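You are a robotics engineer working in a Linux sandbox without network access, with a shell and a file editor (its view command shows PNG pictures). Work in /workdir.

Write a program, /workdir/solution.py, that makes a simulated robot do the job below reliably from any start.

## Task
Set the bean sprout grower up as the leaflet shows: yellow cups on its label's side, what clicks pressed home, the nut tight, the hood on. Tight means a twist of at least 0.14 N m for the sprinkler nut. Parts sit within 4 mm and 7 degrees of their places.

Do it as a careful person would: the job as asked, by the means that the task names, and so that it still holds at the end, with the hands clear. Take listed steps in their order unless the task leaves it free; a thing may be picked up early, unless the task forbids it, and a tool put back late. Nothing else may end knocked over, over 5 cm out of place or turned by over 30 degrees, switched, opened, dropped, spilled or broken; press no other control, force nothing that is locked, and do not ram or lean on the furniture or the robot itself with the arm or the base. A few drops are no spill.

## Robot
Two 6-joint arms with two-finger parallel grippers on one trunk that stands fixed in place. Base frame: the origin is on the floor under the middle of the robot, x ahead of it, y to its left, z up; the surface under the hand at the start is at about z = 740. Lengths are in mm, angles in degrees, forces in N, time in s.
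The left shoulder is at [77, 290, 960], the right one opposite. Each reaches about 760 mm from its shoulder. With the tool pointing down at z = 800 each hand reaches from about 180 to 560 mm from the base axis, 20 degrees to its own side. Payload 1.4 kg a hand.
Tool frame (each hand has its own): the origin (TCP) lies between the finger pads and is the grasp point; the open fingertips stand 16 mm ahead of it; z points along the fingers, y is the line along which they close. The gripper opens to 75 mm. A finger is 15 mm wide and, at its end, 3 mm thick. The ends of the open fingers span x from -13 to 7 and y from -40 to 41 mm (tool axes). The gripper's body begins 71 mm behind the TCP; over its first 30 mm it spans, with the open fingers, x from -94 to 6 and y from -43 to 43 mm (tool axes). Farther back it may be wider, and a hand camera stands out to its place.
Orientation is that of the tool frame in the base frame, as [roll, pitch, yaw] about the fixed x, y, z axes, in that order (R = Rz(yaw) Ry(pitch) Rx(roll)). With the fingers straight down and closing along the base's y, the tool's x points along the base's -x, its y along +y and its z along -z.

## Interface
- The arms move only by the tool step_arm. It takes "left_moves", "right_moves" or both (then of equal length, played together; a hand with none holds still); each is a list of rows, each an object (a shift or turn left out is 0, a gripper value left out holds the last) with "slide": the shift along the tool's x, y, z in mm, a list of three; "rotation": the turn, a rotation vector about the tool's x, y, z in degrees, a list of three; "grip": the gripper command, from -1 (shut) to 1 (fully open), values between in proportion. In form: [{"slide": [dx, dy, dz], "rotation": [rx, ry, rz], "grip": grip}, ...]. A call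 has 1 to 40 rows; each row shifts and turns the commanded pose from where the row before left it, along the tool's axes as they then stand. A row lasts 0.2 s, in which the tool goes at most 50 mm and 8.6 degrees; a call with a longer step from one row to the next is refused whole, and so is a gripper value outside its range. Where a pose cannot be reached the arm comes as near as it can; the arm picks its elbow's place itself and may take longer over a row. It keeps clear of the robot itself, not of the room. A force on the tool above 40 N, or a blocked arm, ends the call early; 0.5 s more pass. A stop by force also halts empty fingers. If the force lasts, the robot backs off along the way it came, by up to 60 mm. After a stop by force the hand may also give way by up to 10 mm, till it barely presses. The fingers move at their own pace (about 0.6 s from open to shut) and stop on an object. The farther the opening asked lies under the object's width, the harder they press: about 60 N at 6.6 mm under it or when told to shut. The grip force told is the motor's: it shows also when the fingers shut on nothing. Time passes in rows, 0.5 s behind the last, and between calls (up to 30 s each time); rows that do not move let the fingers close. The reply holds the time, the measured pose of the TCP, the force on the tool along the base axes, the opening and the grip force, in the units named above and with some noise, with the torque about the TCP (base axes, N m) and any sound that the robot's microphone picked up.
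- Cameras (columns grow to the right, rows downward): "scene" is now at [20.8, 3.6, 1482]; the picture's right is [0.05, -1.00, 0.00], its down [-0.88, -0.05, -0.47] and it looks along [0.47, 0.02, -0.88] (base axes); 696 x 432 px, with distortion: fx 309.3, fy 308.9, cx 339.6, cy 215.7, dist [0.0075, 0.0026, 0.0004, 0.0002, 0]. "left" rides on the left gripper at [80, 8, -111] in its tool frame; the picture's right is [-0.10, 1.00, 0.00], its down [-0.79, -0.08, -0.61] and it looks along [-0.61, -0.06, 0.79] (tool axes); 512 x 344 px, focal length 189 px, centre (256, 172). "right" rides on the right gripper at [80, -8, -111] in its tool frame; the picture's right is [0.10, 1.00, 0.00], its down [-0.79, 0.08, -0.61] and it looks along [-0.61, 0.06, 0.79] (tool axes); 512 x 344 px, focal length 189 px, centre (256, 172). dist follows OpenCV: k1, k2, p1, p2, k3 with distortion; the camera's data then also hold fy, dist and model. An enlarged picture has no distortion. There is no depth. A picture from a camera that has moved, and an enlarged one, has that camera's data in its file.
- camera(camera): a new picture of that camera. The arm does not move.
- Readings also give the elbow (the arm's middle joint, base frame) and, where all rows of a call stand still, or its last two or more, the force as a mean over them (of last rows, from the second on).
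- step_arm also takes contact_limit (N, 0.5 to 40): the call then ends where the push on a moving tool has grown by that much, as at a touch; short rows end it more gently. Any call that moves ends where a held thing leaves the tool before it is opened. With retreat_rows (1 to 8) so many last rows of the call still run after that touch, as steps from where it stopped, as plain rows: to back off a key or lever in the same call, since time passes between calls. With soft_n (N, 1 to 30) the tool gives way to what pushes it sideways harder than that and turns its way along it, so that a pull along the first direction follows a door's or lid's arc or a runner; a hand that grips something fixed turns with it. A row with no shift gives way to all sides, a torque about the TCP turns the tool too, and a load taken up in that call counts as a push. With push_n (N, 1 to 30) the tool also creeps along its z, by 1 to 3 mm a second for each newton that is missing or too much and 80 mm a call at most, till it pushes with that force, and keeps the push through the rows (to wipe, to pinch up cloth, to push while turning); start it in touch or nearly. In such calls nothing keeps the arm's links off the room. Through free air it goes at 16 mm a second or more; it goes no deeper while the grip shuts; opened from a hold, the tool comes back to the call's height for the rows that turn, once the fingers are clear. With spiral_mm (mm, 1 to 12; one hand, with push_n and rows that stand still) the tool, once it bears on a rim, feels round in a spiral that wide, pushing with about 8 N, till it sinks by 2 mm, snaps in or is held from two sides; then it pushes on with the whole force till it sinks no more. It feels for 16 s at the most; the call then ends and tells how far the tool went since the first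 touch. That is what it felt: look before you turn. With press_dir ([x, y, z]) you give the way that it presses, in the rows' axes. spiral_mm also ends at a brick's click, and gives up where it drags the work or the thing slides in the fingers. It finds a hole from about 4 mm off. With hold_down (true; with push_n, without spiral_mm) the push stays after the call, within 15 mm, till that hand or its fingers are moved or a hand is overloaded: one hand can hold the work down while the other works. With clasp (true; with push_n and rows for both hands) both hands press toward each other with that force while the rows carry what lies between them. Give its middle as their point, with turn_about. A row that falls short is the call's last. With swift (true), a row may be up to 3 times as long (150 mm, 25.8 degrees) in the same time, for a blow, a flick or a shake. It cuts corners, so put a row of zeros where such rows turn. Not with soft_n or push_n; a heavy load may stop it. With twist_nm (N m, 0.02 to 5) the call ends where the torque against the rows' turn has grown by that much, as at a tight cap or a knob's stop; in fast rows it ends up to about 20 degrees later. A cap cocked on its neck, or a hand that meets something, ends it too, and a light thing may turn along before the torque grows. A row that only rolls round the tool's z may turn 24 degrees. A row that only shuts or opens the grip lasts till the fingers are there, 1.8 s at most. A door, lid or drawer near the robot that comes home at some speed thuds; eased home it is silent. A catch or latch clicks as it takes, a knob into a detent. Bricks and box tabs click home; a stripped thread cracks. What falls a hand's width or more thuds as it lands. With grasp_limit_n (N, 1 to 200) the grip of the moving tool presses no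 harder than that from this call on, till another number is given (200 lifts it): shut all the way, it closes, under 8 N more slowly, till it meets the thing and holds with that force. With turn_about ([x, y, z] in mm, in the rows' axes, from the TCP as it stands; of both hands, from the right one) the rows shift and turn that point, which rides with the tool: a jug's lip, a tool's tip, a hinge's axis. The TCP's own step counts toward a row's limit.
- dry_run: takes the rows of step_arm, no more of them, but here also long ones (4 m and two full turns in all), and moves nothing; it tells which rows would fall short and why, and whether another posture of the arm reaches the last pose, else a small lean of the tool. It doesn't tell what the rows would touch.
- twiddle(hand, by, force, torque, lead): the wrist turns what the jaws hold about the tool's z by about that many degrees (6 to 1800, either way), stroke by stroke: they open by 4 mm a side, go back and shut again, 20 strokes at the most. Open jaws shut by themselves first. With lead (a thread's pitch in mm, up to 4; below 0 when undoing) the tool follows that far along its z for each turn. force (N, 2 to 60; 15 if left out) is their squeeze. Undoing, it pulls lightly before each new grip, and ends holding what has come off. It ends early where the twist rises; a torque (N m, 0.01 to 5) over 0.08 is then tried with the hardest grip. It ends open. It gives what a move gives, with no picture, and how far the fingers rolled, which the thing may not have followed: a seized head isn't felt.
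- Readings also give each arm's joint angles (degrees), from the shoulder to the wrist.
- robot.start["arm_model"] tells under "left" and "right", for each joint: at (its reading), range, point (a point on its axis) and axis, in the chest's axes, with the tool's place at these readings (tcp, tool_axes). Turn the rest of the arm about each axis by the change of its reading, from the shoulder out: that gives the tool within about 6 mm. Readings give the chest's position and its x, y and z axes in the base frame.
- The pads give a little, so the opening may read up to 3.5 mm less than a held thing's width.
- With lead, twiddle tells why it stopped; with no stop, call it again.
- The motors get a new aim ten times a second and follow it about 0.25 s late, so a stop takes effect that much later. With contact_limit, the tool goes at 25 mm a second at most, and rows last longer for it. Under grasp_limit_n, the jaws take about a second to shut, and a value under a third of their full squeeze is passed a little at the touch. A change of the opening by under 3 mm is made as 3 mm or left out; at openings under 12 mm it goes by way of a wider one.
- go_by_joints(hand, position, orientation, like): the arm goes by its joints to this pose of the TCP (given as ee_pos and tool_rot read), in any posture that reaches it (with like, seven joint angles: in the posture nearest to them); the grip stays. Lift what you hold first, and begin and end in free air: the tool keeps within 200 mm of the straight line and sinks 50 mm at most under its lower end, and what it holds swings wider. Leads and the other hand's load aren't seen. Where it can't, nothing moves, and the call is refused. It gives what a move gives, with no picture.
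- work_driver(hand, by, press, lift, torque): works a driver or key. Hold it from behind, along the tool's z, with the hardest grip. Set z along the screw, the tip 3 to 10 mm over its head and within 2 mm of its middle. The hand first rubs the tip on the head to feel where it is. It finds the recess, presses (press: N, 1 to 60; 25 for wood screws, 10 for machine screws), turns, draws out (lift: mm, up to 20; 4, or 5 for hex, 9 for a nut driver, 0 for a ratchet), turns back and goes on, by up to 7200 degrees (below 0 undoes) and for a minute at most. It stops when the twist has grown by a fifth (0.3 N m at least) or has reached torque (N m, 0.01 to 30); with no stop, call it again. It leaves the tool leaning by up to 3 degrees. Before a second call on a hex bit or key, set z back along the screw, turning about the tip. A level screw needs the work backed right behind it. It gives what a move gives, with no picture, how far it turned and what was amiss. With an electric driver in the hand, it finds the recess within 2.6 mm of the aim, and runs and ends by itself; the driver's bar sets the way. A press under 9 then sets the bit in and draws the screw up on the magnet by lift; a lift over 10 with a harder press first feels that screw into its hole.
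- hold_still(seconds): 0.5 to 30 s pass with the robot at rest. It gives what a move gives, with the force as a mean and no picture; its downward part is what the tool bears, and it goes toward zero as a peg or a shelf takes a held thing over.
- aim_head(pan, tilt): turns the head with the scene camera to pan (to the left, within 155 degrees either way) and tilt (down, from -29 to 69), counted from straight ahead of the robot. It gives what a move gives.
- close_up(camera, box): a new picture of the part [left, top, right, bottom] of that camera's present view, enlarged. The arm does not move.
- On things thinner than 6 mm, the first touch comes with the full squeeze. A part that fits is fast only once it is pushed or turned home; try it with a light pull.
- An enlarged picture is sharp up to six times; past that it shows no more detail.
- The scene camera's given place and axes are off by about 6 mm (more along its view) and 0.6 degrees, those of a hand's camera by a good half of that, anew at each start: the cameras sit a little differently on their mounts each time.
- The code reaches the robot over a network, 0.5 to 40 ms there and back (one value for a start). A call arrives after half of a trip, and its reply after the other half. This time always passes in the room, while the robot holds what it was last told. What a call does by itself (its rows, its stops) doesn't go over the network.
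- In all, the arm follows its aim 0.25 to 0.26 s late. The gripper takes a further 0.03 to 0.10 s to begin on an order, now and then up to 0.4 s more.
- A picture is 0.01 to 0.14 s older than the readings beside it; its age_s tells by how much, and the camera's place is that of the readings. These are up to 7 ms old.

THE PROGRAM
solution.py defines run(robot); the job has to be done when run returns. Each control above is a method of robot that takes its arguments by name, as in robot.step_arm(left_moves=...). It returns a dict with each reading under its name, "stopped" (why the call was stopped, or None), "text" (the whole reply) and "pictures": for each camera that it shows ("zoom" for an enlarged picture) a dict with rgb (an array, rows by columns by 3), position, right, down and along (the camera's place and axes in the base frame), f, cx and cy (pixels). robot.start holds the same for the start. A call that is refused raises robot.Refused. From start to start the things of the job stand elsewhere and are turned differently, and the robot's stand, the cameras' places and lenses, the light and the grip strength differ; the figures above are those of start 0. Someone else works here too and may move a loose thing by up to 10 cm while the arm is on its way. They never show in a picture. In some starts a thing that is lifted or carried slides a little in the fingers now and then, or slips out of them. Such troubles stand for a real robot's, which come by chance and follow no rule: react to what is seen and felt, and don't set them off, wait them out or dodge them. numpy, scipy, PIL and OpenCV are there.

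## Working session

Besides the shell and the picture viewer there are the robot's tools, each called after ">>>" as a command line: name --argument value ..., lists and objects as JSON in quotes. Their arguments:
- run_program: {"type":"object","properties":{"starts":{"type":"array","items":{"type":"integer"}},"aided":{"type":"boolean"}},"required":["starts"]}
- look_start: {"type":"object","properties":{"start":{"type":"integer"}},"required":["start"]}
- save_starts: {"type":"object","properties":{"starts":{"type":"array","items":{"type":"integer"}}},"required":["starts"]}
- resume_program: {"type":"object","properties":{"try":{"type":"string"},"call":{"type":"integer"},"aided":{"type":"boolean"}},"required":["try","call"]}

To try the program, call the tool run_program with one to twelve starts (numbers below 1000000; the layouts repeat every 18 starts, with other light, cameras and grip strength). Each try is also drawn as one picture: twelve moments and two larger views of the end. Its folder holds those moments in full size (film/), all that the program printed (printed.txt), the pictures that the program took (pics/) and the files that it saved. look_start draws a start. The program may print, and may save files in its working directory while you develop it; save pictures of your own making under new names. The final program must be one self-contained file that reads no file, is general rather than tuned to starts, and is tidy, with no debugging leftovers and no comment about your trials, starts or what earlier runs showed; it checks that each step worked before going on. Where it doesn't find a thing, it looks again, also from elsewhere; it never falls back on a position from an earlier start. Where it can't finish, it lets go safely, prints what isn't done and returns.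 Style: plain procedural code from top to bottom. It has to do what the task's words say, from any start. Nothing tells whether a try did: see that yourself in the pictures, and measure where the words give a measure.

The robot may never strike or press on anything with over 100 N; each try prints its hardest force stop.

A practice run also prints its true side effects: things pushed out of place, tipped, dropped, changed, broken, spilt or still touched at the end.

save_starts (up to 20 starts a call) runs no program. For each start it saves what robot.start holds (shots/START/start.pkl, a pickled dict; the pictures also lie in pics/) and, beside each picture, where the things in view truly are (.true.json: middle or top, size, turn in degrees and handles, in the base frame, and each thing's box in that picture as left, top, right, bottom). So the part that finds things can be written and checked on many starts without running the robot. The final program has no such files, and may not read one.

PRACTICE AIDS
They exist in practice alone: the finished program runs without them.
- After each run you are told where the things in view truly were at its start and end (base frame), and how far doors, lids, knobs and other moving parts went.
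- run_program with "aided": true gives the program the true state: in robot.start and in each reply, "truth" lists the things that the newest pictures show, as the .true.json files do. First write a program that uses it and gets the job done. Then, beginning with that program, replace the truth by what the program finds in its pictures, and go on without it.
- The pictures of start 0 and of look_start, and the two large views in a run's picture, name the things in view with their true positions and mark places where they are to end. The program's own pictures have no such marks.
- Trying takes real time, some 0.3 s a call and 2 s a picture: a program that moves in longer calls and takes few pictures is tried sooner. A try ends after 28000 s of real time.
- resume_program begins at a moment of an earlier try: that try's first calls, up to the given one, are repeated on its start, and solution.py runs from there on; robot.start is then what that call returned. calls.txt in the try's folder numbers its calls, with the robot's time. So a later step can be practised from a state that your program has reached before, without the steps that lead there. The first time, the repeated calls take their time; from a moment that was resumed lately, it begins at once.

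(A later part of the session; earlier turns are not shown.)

>>> run_program --starts '[178,179,181,165,166,167,168,169,170,171,173,175]'

```text
start 178: the program ran to its end; ended at 532 s after 307 calls; force stops 0; side effects: none; picture: runs/056_start178/film.png
truly, at the start (base frame, mm): cup deck middle [530.0, 275.0, 764.0], turned -90.0 degrees; soybean cup middle [428.0, 451.0, 776.0], turned 107.0 degrees; bean weight middle [292.0, 229.0, 762.0], turned 5.0 degrees; soybean cup middle [375.0, -108.0, 776.0], turned -118.0 degrees; bean weight middle [329.0, 147.0, 764.0], turned 135.0 degrees; mung bean cup middle [355.0, -200.0, 776.0], turned -90.0 degrees; bean weight middle [395.0, 60.0, 764.0], turned 100.0 degrees; mung bean cup middle [396.0, 346.0, 776.0], turned -118.0 degrees; bean weight middle [355.0, -26.0, 764.0], turned -90.0 degrees; sprinkler cross middle [355.0, -305.0, 762.0], turned -90.0 degrees; smoked hood middle [530.0, -172.0, 813.0], turned -90.0 degrees; drain cap middle [571.0, -322.0, 759.0], turned -36.0 degrees; water pump middle [745.0, 306.0, 755.0], turned -147.0 degrees; riser pipe middle [500.0, 412.0, 802.0], turned -90.0 degrees; sprinkler nut middle [524.0, -345.0, 756.0], turned -99.0 degrees; grey sprouter board middle [470.0, 50.0, 754.0], turned -90.0 degrees
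truly, at the end (base frame, mm): cup deck middle [530.0, 275.0, 764.0], turned -90.0 degrees; soybean cup middle [428.0, 451.0, 776.0], turned 107.0 degrees; bean weight middle [292.0, 229.0, 762.0], turned 5.0 degrees; soybean cup middle [375.0, -108.0, 776.0], turned -118.0 degrees; bean weight middle [329.0, 147.0, 764.0], turned 135.0 degrees; mung bean cup middle [355.0, -200.0, 776.0], turned -90.0 degrees; bean weight middle [395.0, 60.0, 764.0], turned 100.0 degrees; mung bean cup middle [396.0, 346.0, 776.0], turned -118.0 degrees; bean weight middle [355.0, -26.0, 764.0], turned -90.0 degrees; sprinkler cross middle [355.0, -305.0, 762.0], turned -90.0 degrees; smoked hood middle [530.0, -172.0, 813.0], turned -90.0 degrees; drain cap middle [530.0, 2.0, 765.0], turned -46.0 degrees; water pump middle [769.0, 300.0, 755.0], turned -142.0 degrees; riser pipe middle [500.0, 412.0, 802.0], turned -90.0 degrees; sprinkler nut middle [524.0, -345.0, 756.0], turned -99.0 degrees
pump: the fingers did not close on the pump
pump: the fingers did not close on the pump
pump: no hand can take the pump
pump: no hand can take the pump
pump: no hand can take the pump
pump: no hand can take the pump
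pump: no hand can take the pump
pump: no hand can take the pump
pump: no hand can take the pump
pump: no hand can take the pump
pump: no hand can take the pump
pump: no hand can take the pump
Not done: pump, deck, riser, far left cup, far right cup, near left cup, near right cup, far left weight, far right weight, near left weight, near right weight, cross, nut, hood

start 179: the program ran to its end; ended at 270 s after 198 calls; force stops 0; side effects: none; picture: runs/056_start179/film.png
truly, at the start (base frame, mm): cup deck middle [530.0, 275.0, 764.0], turned -90.0 degrees; soybean cup middle [338.0, 365.0, 776.0], turned -67.0 degrees; bean weight middle [313.0, 271.0, 764.0], turned -62.0 degrees; soybean cup middle [355.0, -110.0, 776.0], turned -90.0 degrees; bean weight middle [355.0, 128.0, 764.0], turned -90.0 degrees; mung bean cup middle [355.0, -200.0, 776.0], turned -90.0 degrees; bean weight middle [304.0, 2.0, 764.0], turned 14.0 degrees; mung bean cup middle [443.0, 481.0, 772.0], turned 21.0 degrees; bean weight middle [371.0, -34.0, 764.0], turned -87.0 degrees; sprinkler cross middle [355.0, -305.0, 762.0], turned -90.0 degrees; smoked hood middle [530.0, -172.0, 813.0], turned -90.0 degrees; drain cap middle [583.0, -313.0, 759.0], turned -94.0 degrees; water pump middle [737.0, 425.0, 755.0], turned -20.0 degrees; riser pipe middle [500.0, 412.0, 802.0], turned -90.0 degrees; sprinkler nut middle [590.0, -371.0, 751.0], turned -152.0 degrees
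truly, at the end (base frame, mm): cup deck middle [530.0, 275.0, 764.0], turned -90.0 degrees; soybean cup middle [338.0, 365.0, 776.0], turned -67.0 degrees; bean weight middle [313.0, 271.0, 764.0], turned -62.0 degrees; soybean cup middle [355.0, -110.0, 776.0], turned -90.0 degrees; bean weight middle [355.0, 128.0, 764.0], turned -90.0 degrees; mung bean cup middle [355.0, -200.0, 776.0], turned -90.0 degrees; bean weight middle [304.0, 2.0, 764.0], turned 14.0 degrees; mung bean cup middle [443.0, 481.0, 772.0], turned 21.0 degrees; bean weight middle [371.0, -34.0, 764.0], turned -87.0 degrees; sprinkler cross middle [355.0, -305.0, 762.0], turned -90.0 degrees; smoked hood middle [530.0, -172.0, 813.0], turned -90.0 degrees; drain cap middle [530.0, 2.0, 765.0], turned 169.0 degrees; water pump middle [792.0, 426.0, 755.0], turned -20.0 degrees; riser pipe middle [500.0, 412.0, 802.0], turned -90.0 degrees; sprinkler nut middle [590.0, -371.0, 751.0], turned -152.0 degrees
pump: no hand can take the pump
pump: no hand can take the pump
pump: no hand can take the pump
pump: no hand can take the pump
pump: no hand can take the pump
pump: no hand can take the pump
pump: no hand can take the pump
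pump: no hand can take the pump
pump: no hand can take the pump
pump: no hand can take the pump
pump: no hand can take the pump
Not done: pump, deck, riser, far left cup, far right cup, near left cup, near right cup, far left weight, far right weight, near left weight, near right weight, cross, nut, hood

start 181: the program ran to its end; ended at 1239 s after 753 calls; force stops 0; side effects: none; picture: runs/056_start181/film.png
truly, at the start (base frame, mm): cup deck middle [430.0, 225.0, 764.0], turned -90.0 degrees; soybean cup middle [322.0, 474.0, 767.0], turned -67.0 degrees; bean weight middle [257.0, 168.0, 764.0], turned -63.0 degrees; soybean cup middle [255.0, -160.0, 776.0], turned -90.0 degrees; bean weight middle [255.0, 78.0, 764.0], turned -90.0 degrees; mung bean cup middle [287.0, -250.0, 776.0], turned -13.0 degrees; bean weight middle [255.0, 1.0, 764.0], turned -90.0 degrees; mung bean cup middle [265.0, 291.0, 776.0], turned -123.0 degrees; bean weight middle [216.0, -71.0, 764.0], turned -149.0 degrees; sprinkler cross middle [255.0, -355.0, 762.0], turned -90.0 degrees; smoked hood middle [430.0, -222.0, 813.0], turned -90.0 degrees; drain cap middle [340.0, -355.0, 759.0], turned -90.0 degrees; water pump middle [588.0, 330.0, 755.0], turned -108.0 degrees; riser pipe middle [400.0, 362.0, 802.0], turned -90.0 degrees; sprinkler nut middle [470.0, -392.0, 756.0], turned -63.0 degrees; grey sprouter board middle [370.0, 0.0, 754.0], turned -90.0 degrees
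truly, at the end (base frame, mm): cup deck middle [429.0, 0.0, 804.0], turned -90.0 degrees; soybean cup middle [389.0, 40.0, 809.0], turned -137.0 degrees; bean weight middle [389.0, 39.0, 837.0], turned -40.0 degrees; soybean cup middle [390.0, -41.0, 809.0], turned -106.0 degrees; bean weight middle [469.0, 40.0, 837.0], turned -59.0 degrees; mung bean cup middle [470.0, -39.0, 809.0], turned 148.0 degrees; bean weight middle [470.0, -40.0, 837.0], turned -132.0 degrees; mung bean cup middle [469.0, 40.0, 809.0], turned -161.0 degrees; bean weight middle [391.0, -41.0, 837.0], turned -152.0 degrees; sprinkler cross middle [430.0, 0.0, 862.0], turned -176.0 degrees; smoked hood middle [430.0, 1.0, 849.0], turned -90.0 degrees; riser pipe middle [430.0, 0.0, 829.0], turned 34.0 degrees; sprinkler nut middle [430.0, 0.0, 875.0], turned 34.0 degrees; blue shorts middle [570.0, 541.0, 777.0], its own corners (two of the hem, then the upper outer ends) [[559.0, 496.0, 745.0], [689.0, 505.0, 745.0], [688.0, 609.0, 750.0], [540.0, 635.0, 746.0]], the middle of its top edge [645.0, 562.0, 745.0], 18% lying open

start 165: the program ran to its end; ended at 1486 s after 893 calls; force stops 0; side effects: none; picture: runs/056_start165/film.png
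truly, at the start (base frame, mm): cup deck middle [430.0, 225.0, 764.0], turned -90.0 degrees; soybean cup middle [302.0, 496.0, 767.0], turned 22.0 degrees; bean weight middle [211.0, 149.0, 764.0], turned 101.0 degrees; soybean cup middle [255.0, -160.0, 776.0], turned -90.0 degrees; bean weight middle [255.0, 78.0, 764.0], turned -90.0 degrees; mung bean cup middle [255.0, -250.0, 776.0], turned -90.0 degrees; bean weight middle [255.0, 1.0, 764.0], turned -90.0 degrees; mung bean cup middle [336.0, 402.0, 776.0], turned -180.0 degrees; bean weight middle [191.0, -84.0, 762.0], turned -148.0 degrees; sprinkler cross middle [255.0, -355.0, 762.0], turned -90.0 degrees; smoked hood middle [430.0, -222.0, 813.0], turned -90.0 degrees; drain cap middle [487.0, -431.0, 751.0], turned 179.0 degrees; water pump middle [510.0, 381.0, 764.0], turned -134.0 degrees; riser pipe middle [400.0, 362.0, 802.0], turned -90.0 degrees; sprinkler nut middle [335.0, -420.0, 751.0], turned 1.0 degrees; grey sprouter board middle [370.0, 0.0, 754.0], turned -90.0 degrees
truly, at the end (base frame, mm): cup deck middle [429.0, 0.0, 804.0], turned -90.0 degrees; soybean cup middle [391.0, 42.0, 809.0], turned -54.0 degrees; bean weight middle [392.0, 42.0, 837.0], turned 158.0 degrees; soybean cup middle [388.0, -40.0, 809.0], turned -104.0 degrees; bean weight middle [470.0, 40.0, 837.0], turned -59.0 degrees; mung bean cup middle [469.0, 39.0, 809.0], turned -106.0 degrees; bean weight middle [468.0, -42.0, 837.0], turned -73.0 degrees; mung bean cup middle [469.0, -41.0, 809.0], turned 122.0 degrees; bean weight middle [390.0, -41.0, 837.0], turned -78.0 degrees; sprinkler cross middle [431.0, 0.0, 862.0], turned 178.0 degrees; smoked hood middle [430.0, 0.0, 849.0], turned -90.0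 degrees; drain cap middle [430.0, -48.0, 765.0], turned -47.0 degrees; water pump middle [430.0, 0.0, 770.0], turned -180.0 degrees; riser pipe middle [430.0, 0.0, 829.0], turned 37.0 degrees; sprinkler nut middle [430.0, 0.0, 875.0], turned -166.0 degrees; blue shorts middle [570.0, 541.0, 777.0], its own corners (two of the hem, then the upper outer ends) [[559.0, 496.0, 745.0], [689.0, 505.0, 745.0], [688.0, 609.0, 750.0], [540.0, 635.0, 746.0]], the middle of its top edge [645.0, 562.0, 745.0], 18% lying open
far right weight: the right arm was stopped: stopped in row 7 (right hand): the held thing left the tool; the commanded pose is now the measured one
near left weight: the weight does not sit right

start 166: the program ran to its end; ended at 1371 s after 855 calls; force stops 0; side effects: none; picture: runs/056_start166/film.png
truly, at the start (base frame, mm): cup deck middle [430.0, 325.0, 764.0], turned -90.0 degrees; soybean cup middle [268.0, 502.0, 776.0], turned -43.0 degrees; bean weight middle [201.0, 245.0, 764.0], turned -75.0 degrees; soybean cup middle [255.0, -60.0, 776.0], turned -90.0 degrees; bean weight middle [227.0, 176.0, 764.0], turned -111.0 degrees; mung bean cup middle [290.0, -145.0, 776.0], turned 174.0 degrees; bean weight middle [255.0, 101.0, 764.0], turned -90.0 degrees; mung bean cup middle [255.0, 340.0, 776.0], turned -90.0 degrees; bean weight middle [288.0, 25.0, 764.0], turned -4.0 degrees; sprinkler cross middle [255.0, -255.0, 762.0], turned -90.0 degrees; smoked hood middle [430.0, -122.0, 813.0], turned -90.0 degrees; drain cap middle [441.0, -296.0, 759.0], turned 102.0 degrees; water pump middle [575.0, 385.0, 755.0], turned 75.0 degrees; riser pipe middle [400.0, 462.0, 802.0], turned -90.0 degrees; sprinkler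 nut middle [509.0, -304.0, 756.0], turned 88.0 degrees; grey sprouter board middle [370.0, 100.0, 754.0], turned -90.0 degrees
truly, at the end (base frame, mm): cup deck middle [429.0, 100.0, 804.0], turned -90.0 degrees; soybean cup middle [389.0, 141.0, 809.0], turned -123.0 degrees; bean weight middle [390.0, 61.0, 837.0], turned -83.0 degrees; soybean cup middle [390.0, 60.0, 809.0], turned -94.0 degrees; bean weight middle [390.0, 140.0, 837.0], turned -47.0 degrees; mung bean cup middle [468.0, 140.0, 809.0], turned 24.0 degrees; bean weight middle [469.0, 140.0, 837.0], turned -42.0 degrees; mung bean cup middle [470.0, 60.0, 809.0], turned -105.0 degrees; bean weight middle [470.0, 60.0, 837.0], turned 25.0 degrees; sprinkler cross middle [431.0, 100.0, 862.0], turned -180.0 degrees; smoked hood middle [430.0, 100.0, 849.0], turned -90.0 degrees; drain cap middle [430.0, 52.0, 765.0], turned 80.0 degrees; water pump middle [430.0, 100.0, 770.0], turned 90.0 degrees; riser pipe middle [430.0, 100.0, 829.0], turned 31.0 degrees; sprinkler nut middle [430.0, 100.0, 875.0], turned -153.0 degrees
near left weight: the left arm was stopped: stopped in row 5 (left hand): the held thing left the tool; the commanded pose is now the measured one

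start 167: the program ran to its end; ended at 1560 s after 940 calls; force stops 0; side effects: none; picture: runs/056_start167/film.png
truly, at the start (base frame, mm): cup deck middle [480.0, 225.0, 764.0], turned -90.0 degrees; soybean cup middle [440.0, 475.0, 767.0], turned -102.0 degrees; bean weight middle [305.0, 155.0, 764.0], turned -90.0 degrees; soybean cup middle [305.0, -160.0, 776.0], turned -90.0 degrees; bean weight middle [261.0, 84.0, 764.0], turned -13.0 degrees; mung bean cup middle [305.0, -250.0, 776.0], turned -90.0 degrees; bean weight middle [347.0, 15.0, 764.0], turned 179.0 degrees; mung bean cup middle [286.0, 460.0, 767.0], turned -140.0 degrees; bean weight middle [287.0, -79.0, 764.0], turned 81.0 degrees; sprinkler cross middle [305.0, -355.0, 762.0], turned -90.0 degrees; smoked hood middle [480.0, -222.0, 813.0], turned -90.0 degrees; drain cap middle [547.0, -409.0, 759.0], turned -165.0 degrees; water pump middle [574.0, 348.0, 764.0], turned -45.0 degrees; riser pipe middle [450.0, 362.0, 802.0], turned -90.0 degrees; sprinkler nut middle [566.0, -353.0, 756.0], turned -134.0 degrees; grey sprouter board middle [420.0, 0.0, 754.0], turned -90.0 degrees
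truly, at the end (base frame, mm): cup deck middle [479.0, 0.0, 804.0], turned -90.0 degrees; soybean cup middle [438.0, 42.0, 809.0], turned -160.0 degrees; bean weight middle [439.0, -39.0, 837.0], turned -101.0 degrees; soybean cup middle [439.0, -40.0, 809.0], turned -79.0 degrees; bean weight middle [439.0, 41.0, 837.0], turned 5.0 degrees; mung bean cup middle [518.0, -40.0, 809.0], turned -132.0 degrees; bean weight middle [519.0, 40.0, 837.0], turned -168.0 degrees; mung bean cup middle [519.0, 41.0, 809.0], turned 85.0 degrees; bean weight middle [518.0, -39.0, 837.0], turned 66.0 degrees; sprinkler cross middle [479.0, 0.0, 862.0], turned 180.0 degrees; smoked hood middle [480.0, 1.0, 849.0], turned -1.0 degrees; drain cap middle [480.0, -48.0, 765.0], turned 173.0 degrees; water pump middle [480.0, 0.0, 770.0], turned -91.0 degrees; riser pipe middle [480.0, 0.0, 829.0], turned 96.0 degrees; sprinkler nut middle [480.0, 0.0, 875.0], turned -24.0 degrees
nut: the nut is not between the fingers
nut: the nut is not between the fingers
hood: the fingers did not close on the hood

start 168: the program ran to its end; ended at 1425 s after 918 calls; force stops 0; side effects: none; picture: runs/056_start168/film.png
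truly, at the start (base frame, mm): cup deck middle [552.0, 195.0, 764.0], turned -95.0 degrees; soybean cup middle [432.0, 363.0, 776.0], turned 115.0 degrees; bean weight middle [375.0, 152.0, 764.0], turned 31.0 degrees; soybean cup middle [405.0, -160.0, 776.0], turned -90.0 degrees; bean weight middle [379.0, 74.0, 764.0], turned -141.0 degrees; mung bean cup middle [405.0, -250.0, 776.0], turned -90.0 degrees; bean weight middle [405.0, 1.0, 764.0], turned -90.0 degrees; mung bean cup middle [405.0, 240.0, 776.0], turned -90.0 degrees; bean weight middle [404.0, -90.0, 764.0], turned -168.0 degrees; sprinkler cross middle [405.0, -355.0, 762.0], turned -90.0 degrees; smoked hood middle [580.0, -222.0, 813.0], turned -90.0 degrees; drain cap middle [662.0, -402.0, 759.0], turned -57.0 degrees; water pump middle [661.0, 387.0, 764.0], turned -128.0 degrees; riser pipe middle [550.0, 362.0, 802.0], turned -90.0 degrees; sprinkler nut middle [561.0, -405.0, 756.0], turned -29.0 degrees
truly, at the end (base frame, mm): cup deck middle [580.0, 0.0, 804.0], turned -90.0 degrees; soybean cup middle [541.0, 40.0, 809.0], turned 79.0 degrees; bean weight middle [619.0, 40.0, 837.0], turned 32.0 degrees; soybean cup middle [540.0, -40.0, 809.0], turned -86.0 degrees; bean weight middle [542.0, 39.0, 837.0], turned -131.0 degrees; mung bean cup middle [620.0, -40.0, 809.0], turned -87.0 degrees; bean weight middle [619.0, -41.0, 837.0], turned -108.0 degrees; mung bean cup middle [619.0, 40.0, 809.0], turned -141.0 degrees; bean weight middle [540.0, -39.0, 837.0], turned -176.0 degrees; sprinkler cross middle [580.0, 1.0, 862.0], turned -177.0 degrees; smoked hood middle [581.0, 1.0, 849.0], turned -90.0 degrees; drain cap middle [580.0, -48.0, 765.0], turned -65.0 degrees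; water pump middle [580.0, 0.0, 770.0], turned 180.0 degrees; riser pipe middle [580.0, 0.0, 829.0], turned 44.0 degrees; sprinkler nut middle [580.0, 0.0, 875.0], turned 76.0 degrees

start 169: the program ran to its end; ended at 1349 s after 839 calls; force stops 0; side effects: none; picture: runs/056_start169/film.png
truly, at the start (base frame, mm): cup deck middle [480.0, 175.0, 764.0], turned -90.0 degrees; soybean cup middle [296.0, 243.0, 776.0], turned 80.0 degrees; bean weight middle [240.0, 122.0, 762.0], turned 55.0 degrees; soybean cup middle [305.0, -210.0, 776.0], turned -90.0 degrees; bean weight middle [336.0, 20.0, 764.0], turned 14.0 degrees; mung bean cup middle [305.0, -300.0, 776.0], turned -90.0 degrees; bean weight middle [243.0, 0.0, 763.0], turned -75.0 degrees; mung bean cup middle [332.0, 436.0, 767.0], turned -14.0 degrees; bean weight middle [277.0, -124.0, 764.0], turned -130.0 degrees; sprinkler cross middle [305.0, -405.0, 762.0], turned -90.0 degrees; smoked hood middle [480.0, -272.0, 813.0], turned -90.0 degrees; drain cap middle [569.0, -413.0, 759.0], turned -156.0 degrees; water pump middle [451.0, 429.0, 755.0], turned -15.0 degrees; riser pipe middle [450.0, 312.0, 802.0], turned -90.0 degrees; sprinkler nut middle [513.0, -470.0, 751.0], turned 120.0 degrees; grey sprouter board middle [420.0, -50.0, 754.0], turned -90.0 degrees
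truly, at the end (base frame, mm): cup deck middle [479.0, -51.0, 804.0], turned -90.0 degrees; soybean cup middle [441.0, -11.0, 809.0], turned 79.0 degrees; bean weight middle [442.0, -10.0, 837.0], turned 116.0 degrees; soybean cup middle [440.0, -90.0, 809.0], turned -81.0 degrees; bean weight middle [519.0, -10.0, 837.0], turned 25.0 degrees; mung bean cup middle [520.0, -91.0, 809.0], turned -116.0 degrees; bean weight middle [440.0, -91.0, 837.0], turned -146.0 degrees; mung bean cup middle [518.0, -10.0, 809.0], turned -138.0 degrees; bean weight middle [520.0, -91.0, 837.0], turned -151.0 degrees; sprinkler cross middle [479.0, -50.0, 862.0], turned 92.0 degrees; smoked hood middle [479.0, -49.0, 849.0], turned -90.0 degrees; drain cap middle [480.0, -98.0, 765.0], turned 114.0 degrees; water pump middle [480.0, -50.0, 770.0], turned -89.0 degrees; riser pipe middle [480.0, -50.0, 829.0], turned 42.0 degrees; sprinkler nut middle [480.0, -50.0, 875.0], turned -85.0 degrees

start 170: the program ran to its end; ended at 1476 s after 941 calls; force stops 0; side effects: none; picture: runs/056_start170/film.png
truly, at the start (base frame, mm): cup deck middle [430.0, 225.0, 764.0], turned -90.0 degrees; soybean cup middle [286.0, 468.0, 767.0], turned 56.0 degrees; bean weight middle [244.0, 168.0, 764.0], turned 8.0 degrees; soybean cup middle [288.0, -171.0, 776.0], turned -87.0 degrees; bean weight middle [208.0, 77.0, 764.0], turned -12.0 degrees; mung bean cup middle [255.0, -250.0, 776.0], turned -90.0 degrees; bean weight middle [291.0, -3.0, 764.0], turned -114.0 degrees; mung bean cup middle [255.0, 240.0, 776.0], turned -90.0 degrees; bean weight middle [215.0, -45.0, 764.0], turned -89.0 degrees; sprinkler cross middle [255.0, -355.0, 762.0],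 turned -90.0 degrees; smoked hood middle [430.0, -222.0, 813.0], turned -90.0 degrees; drain cap middle [356.0, -356.0, 759.0], turned -52.0 degrees; water pump middle [392.0, 426.0, 760.0], turned 22.0 degrees; riser pipe middle [400.0, 362.0, 802.0], turned -90.0 degrees; sprinkler nut middle [446.0, -377.0, 756.0], turned -57.0 degrees; grey sprouter board middle [370.0, 0.0, 754.0], turned -90.0 degrees
truly, at the end (base frame, mm): cup deck middle [429.0, 0.0, 804.0], turned 180.0 degrees; soybean cup middle [388.0, 41.0, 809.0], turned -26.0 degrees; bean weight middle [469.0, 40.0, 837.0], turned 42.0 degrees; soybean cup middle [388.0, -41.0, 809.0], turned 177.0 degrees; bean weight middle [389.0, 41.0, 837.0], turned -15.0 degrees; mung bean cup middle [470.0, -39.0, 809.0], turned -76.0 degrees; bean weight middle [469.0, -39.0, 837.0], turned -145.0 degrees; mung bean cup middle [468.0, 41.0, 809.0], turned -97.0 degrees; bean weight middle [388.0, -41.0, 837.0], turned -97.0 degrees; sprinkler cross middle [431.0, 0.0, 862.0], turned -180.0 degrees; smoked hood middle [429.0, -2.0, 849.0], turned -90.0 degrees; drain cap middle [430.0, -48.0, 765.0], turned 52.0 degrees; water pump middle [430.0, 0.0, 770.0], turned 0.0 degrees; riser pipe middle [430.0, 0.0, 829.0], turned -9.0 degrees; sprinkler nut middle [430.0, 0.0, 875.0], turned 9.0 degrees; blue shorts middle [570.0, 541.0, 777.0], its own corners (two of the hem, then the upper outer ends) [[559.0, 496.0, 745.0], [689.0, 505.0, 745.0], [688.0, 609.0, 750.0], [540.0, 635.0, 746.0]], the middle of its top edge [645.0, 562.0, 745.0], 18% lying open
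near left weight: the weight does not go in

start 171: the program ran to its end; ended at 1260 s after 795 calls; force stops 0; side effects: none; picture: runs/056_start171/film.png
truly, at the start (base frame, mm): cup deck middle [430.0, 125.0, 764.0], turned -90.0 degrees; soybean cup middle [304.0, 370.0, 767.0], turned -95.0 degrees; bean weight middle [306.0, 67.0, 764.0], turned 12.0 degrees; soybean cup middle [255.0, -260.0, 776.0], turned -90.0 degrees; bean weight middle [288.0, -15.0, 764.0], turned -141.0 degrees; mung bean cup middle [255.0, -350.0, 776.0], turned -90.0 degrees; bean weight middle [255.0, -99.0, 764.0], turned -90.0 degrees; mung bean cup middle [255.0, 140.0, 776.0], turned -90.0 degrees; bean weight middle [255.0, -176.0, 764.0], turned -90.0 degrees; sprinkler cross middle [255.0, -455.0, 762.0], turned -90.0 degrees; smoked hood middle [430.0, -322.0, 813.0], turned -90.0 degrees; drain cap middle [454.0, -535.0, 751.0], turned -13.0 degrees; water pump middle [467.0, 272.0, 764.0], turned 46.0 degrees; riser pipe middle [400.0, 262.0, 802.0], turned -90.0 degrees; sprinkler nut middle [386.0, -521.0, 750.0], turned 130.0 degrees; grey sprouter board middle [370.0, -100.0, 754.0], turned -90.0 degrees
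truly, at the end (base frame, mm): cup deck middle [429.0, -101.0, 804.0], turned -90.0 degrees; soybean cup middle [388.0, -60.0, 809.0], turned -179.0 degrees; bean weight middle [388.0, -59.0, 837.0], turned 7.0 degrees; soybean cup middle [390.0, -141.0, 809.0], turned -111.0 degrees; bean weight middle [470.0, -62.0, 837.0], turned -178.0 degrees; mung bean cup middle [470.0, -141.0, 809.0], turned -39.0 degrees; bean weight middle [471.0, -141.0, 837.0], turned -139.0 degrees; mung bean cup middle [469.0, -62.0, 809.0], turned -104.0 degrees; bean weight middle [391.0, -141.0, 837.0], turned -128.0 degrees; sprinkler cross middle [430.0, -100.0, 862.0], turned -180.0 degrees; smoked hood middle [429.0, -99.0, 849.0], turned -90.0 degrees; water pump middle [430.0, -100.0, 770.0], turned 0.0 degrees; riser pipe middle [430.0, -100.0, 829.0], turned 43.0 degrees; sprinkler nut middle [430.0, -100.0, 875.0], turned -95.0 degrees; blue shorts middle [570.0, 441.0, 777.0], its own corners (two of the hem, then the upper outer ends) [[559.0, 396.0, 745.0], [689.0, 405.0, 745.0], [688.0, 509.0, 750.0], [539.0, 535.0, 746.0]], the middle of its top edge [645.0, 462.0, 745.0], 18% lying open; washing basket middle [590.0, 448.0, 780.0], turned 0.0 degrees

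start 173: the program ran to its end; ended at 1342 s after 816 calls; force stops 0; side effects: none; picture: runs/056_start173/film.png
truly, at the start (base frame, mm): cup deck middle [530.0, 225.0, 764.0], turned -90.0 degrees; soybean cup middle [346.0, 256.0, 776.0], turned -2.0 degrees; bean weight middle [291.0, 150.0, 762.0], turned -122.0 degrees; soybean cup middle [353.0, -148.0, 776.0], turned 83.0 degrees; bean weight middle [355.0, 78.0, 764.0], turned -90.0 degrees; mung bean cup middle [355.0, -250.0, 776.0], turned -90.0 degrees; bean weight middle [335.0, -5.0, 764.0], turned -59.0 degrees; mung bean cup middle [440.0, 381.0, 776.0], turned 172.0 degrees; bean weight middle [355.0, -76.0, 764.0], turned -90.0 degrees; sprinkler cross middle [355.0, -355.0, 762.0], turned -90.0 degrees; smoked hood middle [530.0, -222.0, 813.0], turned -90.0 degrees; drain cap middle [536.0, -408.0, 759.0], turned -103.0 degrees; water pump middle [354.0, 364.0, 764.0], turned 124.0 degrees; riser pipe middle [500.0, 362.0, 802.0], turned -90.0 degrees; sprinkler nut middle [599.0, -378.0, 756.0], turned -59.0 degrees; grey sprouter board middle [470.0, 0.0, 754.0], turned -90.0 degrees
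truly, at the end (base frame, mm): cup deck middle [529.0, 0.0, 804.0], turned -90.0 degrees; soybean cup middle [489.0, 42.0, 809.0], turned -23.0 degrees; bean weight middle [568.0, -39.0, 837.0], turned 103.0 degrees; soybean cup middle [488.0, -39.0, 809.0], turned 91.0 degrees; bean weight middle [490.0, 42.0, 837.0], turned -86.0 degrees; mung bean cup middle [568.0, -40.0, 809.0], turned -112.0 degrees; bean weight middle [570.0, 39.0, 837.0], turned -33.0 degrees; mung bean cup middle [570.0, 40.0, 809.0], turned 81.0 degrees; bean weight middle [489.0, -39.0, 837.0], turned -94.0 degrees; sprinkler cross middle [529.0, 0.0, 862.0], turned -177.0 degrees; smoked hood middle [531.0, -1.0, 849.0], turned -90.0 degrees; water pump middle [530.0, 0.0, 770.0], turned 90.0 degrees; riser pipe middle [530.0, 0.0, 829.0], turned 106.0 degrees; sprinkler nut middle [530.0, 0.0, 875.0], turned 101.0 degrees

start 175: the program ran to its end; ended at 1373 s after 805 calls; force stops 0; side effects: none; picture: runs/056_start175/film.png
truly, at the start (base frame, mm): cup deck middle [430.0, 225.0, 764.0], turned -90.0 degrees; soybean cup middle [311.0, 369.0, 776.0], turned -49.0 degrees; bean weight middle [255.0, 155.0, 764.0], turned -90.0 degrees; soybean cup middle [255.0, -160.0, 776.0], turned -90.0 degrees; bean weight middle [299.0, 61.0, 764.0], turned 170.0 degrees; mung bean cup middle [255.0, -250.0, 776.0], turned -90.0 degrees; bean weight middle [213.0, -8.0, 764.0], turned -80.0 degrees; mung bean cup middle [305.0, 225.0, 776.0], turned -87.0 degrees; bean weight middle [292.0, -79.0, 764.0], turned -40.0 degrees; sprinkler cross middle [255.0, -355.0, 762.0], turned -90.0 degrees; smoked hood middle [430.0, -222.0, 813.0], turned -90.0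 degrees; drain cap middle [348.0, -391.0, 759.0], turned 5.0 degrees; water pump middle [598.0, 379.0, 755.0], turned 88.0 degrees; riser pipe middle [400.0, 362.0, 802.0], turned -90.0 degrees; sprinkler nut middle [476.0, -421.0, 750.0], turned -122.0 degrees; grey sprouter board middle [370.0, 0.0, 754.0], turned -90.0 degrees
truly, at the end (base frame, mm): cup deck middle [429.0, 0.0, 804.0], turned -90.0 degrees; soybean cup middle [389.0, 41.0, 809.0], turned -112.0 degrees; bean weight middle [470.0, 39.0, 837.0], turned -63.0 degrees; soybean cup middle [391.0, -40.0, 809.0], turned -102.0 degrees; bean weight middle [391.0, 41.0, 837.0], turned 172.0 degrees; mung bean cup middle [468.0, 39.0, 809.0], turned -102.0 degrees; bean weight middle [390.0, -40.0, 837.0], turned -88.0 degrees; mung bean cup middle [469.0, -39.0, 809.0], turned -130.0 degrees; bean weight middle [471.0, -39.0, 837.0], turned -48.0 degrees; sprinkler cross middle [431.0, 1.0, 862.0], turned -176.0 degrees; smoked hood middle [431.0, 1.0, 849.0], turned -89.0 degrees; drain cap middle [430.0, -48.0, 765.0], turned -6.0 degrees; water pump middle [430.0, 0.0, 770.0], turned 90.0 degrees; riser pipe middle [430.0, 0.0, 829.0], turned 66.0 degrees; sprinkler nut middle [430.0, 0.0, 875.0], turned 28.0 degrees; blue shorts middle [570.0, 541.0, 777.0], its own corners (two of the hem, then the upper outer ends) [[559.0, 496.0, 745.0], [689.0, 505.0, 745.0], [688.0, 609.0, 750.0], [540.0, 635.0, 746.0]], the middle of its top edge [645.0, 562.0, 745.0], 18% lying open
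```

```bash
cd /workdir; for r in 178 179; do echo "--- $r"; awk '/===== pump/{c++} c>=1' runs/056_start$r/trace.txt | grep -v -e " line " -e "chi " -e " stock " -e retank -e "move right" | cut -c1-160 | head -$([ $r = 178 ] && echo 52 || echo 14); done; for r in 050_start106 050_start107 053_start161; do echo "--- $r"; awk '/===== pump/{c++} c>=1' runs/$r/trace.txt | grep -v -e " line " -e "chi " -e " stock " -e retank -e "move right" | cut -c1-160 | head -12; done
```

```text
--- 178
[75 116s] ===== pump
[75 116s] plan left pump cost inf lean 35 [744.31 306.22 740.01]
[75 116s] move left pump 235 (np.int64(50), 0, np.int64(50), 12, np.float64(212.38869094845393)) [352.82 534.26 774.71]
[75 116s] travel right [ 230. -480. 1020.] len 661 lack 0.0
[77 125s] travel left [704.5  307.77 800.44] len 557 lack 0.0
[79 130s] v044 sight 0.66 [ 4.71 -6.04 -1.24] [0.6  0.64 0.32] [4.02 5.49 3.62 1.14 1.13 2.07]
[80 133s] miss [-1.62  2.71 -2.17]
[81 133s] v045 near 0.57 [ 1.52 -2.9   0.98] [  1.39   4.02 -10.84] 6
[82 136s] miss [ 2.18  3.16 -2.75]
[83 137s] miss [-1.02  1.37 -3.87]
[84 138s] miss [-1.12  2.23 -3.08]
[85 140s] miss [ 3.96  0.85 -2.07]
[86 140s] v046 near 0.52 [-0.23 -0.22  0.53] [ 4.75  1.31 -2.79] 0
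[87 141s] miss [ 5.72  1.97 -0.64]
[88 142s] miss [4.63 0.8  0.75]
[89 143s] miss [ 9.95  1.19 -2.08]
[90 145s] miss [-9.09  1.23 -5.22]
[91 145s] v047 near 0.48 [ 2.26 -1.47  1.92] [-5.24  1.11 -7.01] 0
[92 146s] miss [17.97  0.25 -3.64]
[93 148s] miss [-9.16  1.51 -6.8 ]
[94 150s] miss [ 7.83 -0.18 -5.49]
[95 151s] miss [-7.69  1.56 -6.96]
[96 151s] v048 near 0.48 [1.42 0.23 1.09] [-5.72  0.59 -7.84] 0
[97 153s] width 0.0
[98 154s] TROUBLE the fingers did not close on the pump 
[98 154s] ===== pump
[99 155s] travel left [ 230.  480. 1020.] len 591 lack 0.0
[107 164s] v050 pump 0.80 [754.19 305.9  739.99] tilt 0 depth -4.5 raw 0.80 sup 0.79 col 0.91
[107 164s] plan left pump cost inf lean 35 [754.19 305.9  739.99]
[107 164s] move left pump 678 (np.int64(55), 0, np.int64(55), 12, np.float64(654.7648582292535)) [352.32 533.86 773.88]
[108 166s] travel left [713.71 319.14 796.82] len 597 lack 0.0
[110 171s] v051 sight 0.65 [ 3.43 -2.88 -0.65] [0.72 0.35 0.72] [4.11 4.47 3.69 1.11 1.18 2.09]
[111 175s] miss [-8.06  2.64 -2.38]
[112 176s] miss [ 1.22  0.88 -2.97]
[113 176s] v052 near 0.47 [1.45 0.36 1.82] [ 3.59 -0.75 -9.56] 6
[114 178s] miss [-0.81  1.45 -3.69]
[115 180s] miss [ 5.37 -1.53 -1.5 ]
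[116 181s] miss [ 4.73 -0.6  -2.21]
[117 182s] miss [ 3.76 -0.66 -1.42]
[118 182s] v053 near 0.41 [ 1.03 -1.63 -0.44] [ 5.22 -0.8  -4.56] 0
[119 184s] miss [-4.76 -0.56 -6.93]
[120 185s] miss [ 3.23  0.12 -1.87]
[121 186s] miss [ 9.15 -1.4  -1.62]
[122 188s] miss [ 1.76 -2.3  -5.59]
[123 188s] v054 near 0.42 [1.23 1.03 1.41] [ 3.15 -4.33 -5.65] 0
[124 190s] miss [ 0.96  0.   -4.  ]
[125 191s] miss [ 3.96 -4.71 -6.32]
[126 192s] miss [ 6.14 -1.14 -4.26]
[127 194s] miss [18.4  -6.49 -3.31]
[128 194s] v055 near 0.46 [-0.16  0.09 -1.06] [17.8  -6.69 -5.1 ] 0
[129 195s] width 0.0
[130 196s] TROUBLE the fingers did not close on the pump 
--- 179
[87 134s] ===== pump
[87 134s] plan left pump cost inf lean 35 [736.91 420.96 740.11]
[87 134s] move left pump 245 (np.int64(55), 0, np.int64(55), 12, np.float64(224.9519887811716)) [352.32 533.86 773.88]
[87 134s] travel right [ 230. -480. 1020.] len 672 lack 0.0
[89 142s] travel left [694.93 413.75 796.94] len 593 lack 0.0
[91 148s] v044 sight 0.29 [  7.24 -10.45   6.27] [ 4.02  0.13 -0.67] [4.43 5.94 3.68 1.14 1.14 2.07]
[92 148s] v045 sight 0.64 [ 18.44 -54.18  -0.87] [0.98 1.5  5.21] [14.38 14.91 14.4   4.04  4.04 14.01]
[92 148s] ===== pump
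[93 150s] travel left [ 230.  480. 1020.] len 594 lack 0.0
[101 156s] v047 pump 0.75 [792.12 422.37 739.83] tilt 0 depth -8.7 raw 0.75 sup 0.77 col 0.95
[101 156s] plan left pump cost inf lean 35 [792.12 422.37 739.83]
[101 156s] move left pump inf None None
[101 156s] TROUBLE no hand can take the pump 
[101 156s] ===== pump
--- 050_start106
[74 110s] ===== pump
[74 110s] plan left pump cost inf lean 35 [744.58 303.53 739.9 ]
[74 110s] move left pump 286 (np.int64(55), 0, np.int64(55), 12, np.float64(263.1644255433482)) [352.32 533.86 773.88]
[74 110s] travel right [ 230. -480. 1020.] len 653 lack 0.0
[76 118s] travel left [705.17 319.69 796.72] len 592 lack 0.0
[78 123s] v045 sight 0.69 [ 3.24 -7.59 -2.44] [0.24 0.42 0.89] [4.04 5.43 3.62 1.09 1.19 2.06]
[79 126s] miss [ 0.62  1.81 -2.36]
[80 126s] v046 near 0.64 [ 1.64 -1.01 -0.1 ] [ 2.22  1.37 -9.14]
[81 128s] miss [-5.01  1.67 -1.62]
[82 130s] miss [-0.49  0.83 -0.02]
[83 130s] width 24.8
[85 132s] v047 load 0.56 [-0.58 -0.49 -1.27] [-0.02  0.04  0.64] [0.16 0.09 0.27 0.5  0.2  0.32] 24.8 51.5
--- 050_start107
[86 140s] ===== pump
[86 140s] plan left pump cost inf lean 35 [736.31 415.17 740.02]
[86 140s] move left pump 243 (np.int64(55), 0, np.int64(55), 12, np.float64(221.51080679680146)) [352.32 533.86 773.88]
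[87 142s] travel left [694.34 407.87 796.85] len 592 lack 0.2
[89 147s] v041 sight 0.63 [-0.02 -9.88 -1.01] [0.29 0.85 0.71] [4.49 5.98 3.69 1.14 1.14 2.07]
[90 150s] miss [-4.52 -0.53 -1.44]
[91 152s] miss [3.46 1.15 0.57]
[92 152s] v042 near 0.44 [ 0.06 -0.45  0.62] [ 4.23  1.39 -6.28]
[93 153s] miss [ 2.3  -0.09 -1.08]
[94 154s] miss [0.95 0.15 0.35]
[95 155s] width 23.6
[97 156s] v043 load 0.47 [-0.04  1.51  0.07] [ 0.05  0.47 -0.11] [0.22 0.12 0.37 0.24 0.21 0.18] 23.6 53.0
--- 053_start161
[127 225s] ===== pump
[127 225s] plan left pump cost inf lean 35 [736.19 413.02 739.9 ]
[127 225s] move left pump 244 (np.int64(55), 0, np.int64(55), 12, np.float64(217.7410091444683)) [352.69 563.42 773.88]
[127 225s] travel right [ 230. -480. 1020.] len 634 lack 0.0
[129 233s] travel left [694.25 405.56 796.73] len 594 lack 0.0
[131 239s] v062 sight 0.63 [  1.59 -13.66  -1.36] [-0.06  0.94  0.1 ] [4.45 5.93 3.68 1.14 1.13 2.07]
[132 242s] miss [-0.31  0.43 -1.03]
[133 242s] v063 near 0.45 [-1.01 -0.87  1.07] [ 0.12  1.79 -6.75]
[134 244s] miss [-6.27  0.88 -0.5 ]
[135 245s] miss [-3.94  1.44 -1.76]
[136 246s] miss [-2.22  0.81  0.92]
[137 247s] miss [-2.78  1.05  0.28]
```

```bash
cd /workdir && cat src/1_kin.py | sed -n 50,127p
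```

```text
def rotmat(w):
    return Rotation.from_rotvec(np.array(w, float), degrees=True).as_matrix()


def shifted(T, d):
    return frame(T[..., :3, 3] + d, T[..., :3, :3])


def between(A, B, shares):
    """Poses on the straight way from A to B."""
    s = np.asarray(shares, float)[:, None]
    w = rotvec(A[:3, :3].T @ B[:3, :3])
    return frame(A[:3, 3] + s * (B[:3, 3] - A[:3, 3]), A[:3, :3] @ rotmat(s * w))


def tool_pose(p, yaw, lean):
    """Fingers down and closing level; lean > 0 tips them away from the hand's camera."""
    return frame(p, turn(2, yaw) @ turn(1, 180 - np.asarray(lean, float)))


# ---------------------------------------------------------------- the arms' kinematics

SIDE = {'left': 1, 'right': -1}
UPPER_ARM, FOREARM, WRIST_DROP = 264.0, np.array([245.0, 0, 60.0]), 74.0
WRIST_TO_TCP = np.array([43.8, 0, 166.25])
JOINT_LOW = np.array([-140, -88, 2, -88, -88, -118.0])
JOINT_HIGH = np.array([140, 118, 175, 88, 88, 118.0])


def shoulder(hand):
    return np.array([60.2, 0.1 + 300 * SIDE[hand], 960.0])


def chain(hand, q):
    """The tool's pose, and a point on and the direction of each joint's axis."""
    q = np.asarray(q, float)
    R1 = turn(2, q[..., 0])
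    R4 = R1 @ turn(1, q[..., 1] + q[..., 2] + q[..., 3] - 180)
    R5 = R4 @ turn(0, q[..., 4])
    R = R5 @ turn(2, q[..., 5]) @ turn(1, 180)
    p2 = shoulder(hand) + 20 * R1[..., 0]
    p3 = p2 + UPPER_ARM * (R1 @ turn(1, q[..., 1]))[..., 2]
    p4 = p3 + R1 @ turn(1, q[..., 1] + q[..., 2] - 90) @ FOREARM
    p5 = p4 - WRIST_DROP * R4[..., 2]
    points = np.stack([shoulder(hand) + 0 * p2, p2, p3, p4, p5, p5], -2)
    axes = np.stack([R1[..., 2], R1[..., 1], R1[..., 1], R1[..., 1], R4[..., 0], R5[..., 2]], -2)
    return frame(p5 + R @ WRIST_TO_TCP, R), points, axes


def forward(hand, q):
    return chain(hand, q)[0]


def jacobian(hand, q, point):
    """Motion of a point that rides with the tool (mm) and the tool's turn (rad), per radian of each joint."""
    _, points, axes = chain(hand, q)
    return np.vstack([np.cross(axes, point - points).T, axes.T])


def inverse(hand, T):
    """Joint angles for tool poses, and how much farther the arm could stretch (below 0: out of reach)."""
    R = T[..., :3, :3] @ turn(1, 180)
    w = T[..., :3, 3] - T[..., :3, :3] @ WRIST_TO_TCP - shoulder(hand)
    q1 = np.degrees(np.arctan2(w[..., 1], w[..., 0]))
    R = turn(2, -q1) @ R
    pitch = np.arctan2(R[..., 0, 2], R[..., 2, 2])
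    q5 = np.degrees(np.arcsin(np.clip(-R[..., 1, 2], -1, 1)))
    q6 = np.degrees(np.arctan2(R[..., 1, 0], R[..., 1, 1]))
    out = np.hypot(w[..., 0], w[..., 1]) - 20 + WRIST_DROP * np.sin(pitch)
    up = w[..., 2] + WRIST_DROP * np.cos(pitch)
    fore, span = np.linalg.norm(FOREARM), np.hypot(out, up)
    bend = np.arccos(np.clip((span ** 2 - UPPER_ARM ** 2 - fore ** 2) / (2 * UPPER_ARM * fore), -1, 1))
    q2 = np.degrees(np.arctan2(out, up) - np.arctan2(fore * np.sin(bend), UPPER_ARM + fore * np.cos(bend)))
    q3 = np.degrees(bend + np.arctan2(FOREARM[2], FOREARM[0]))
    return np.stack([q1, q2, q3, np.degrees(pitch) + 180 - q2 - q3, q5, q6], -1), UPPER_ARM + fore - span
```

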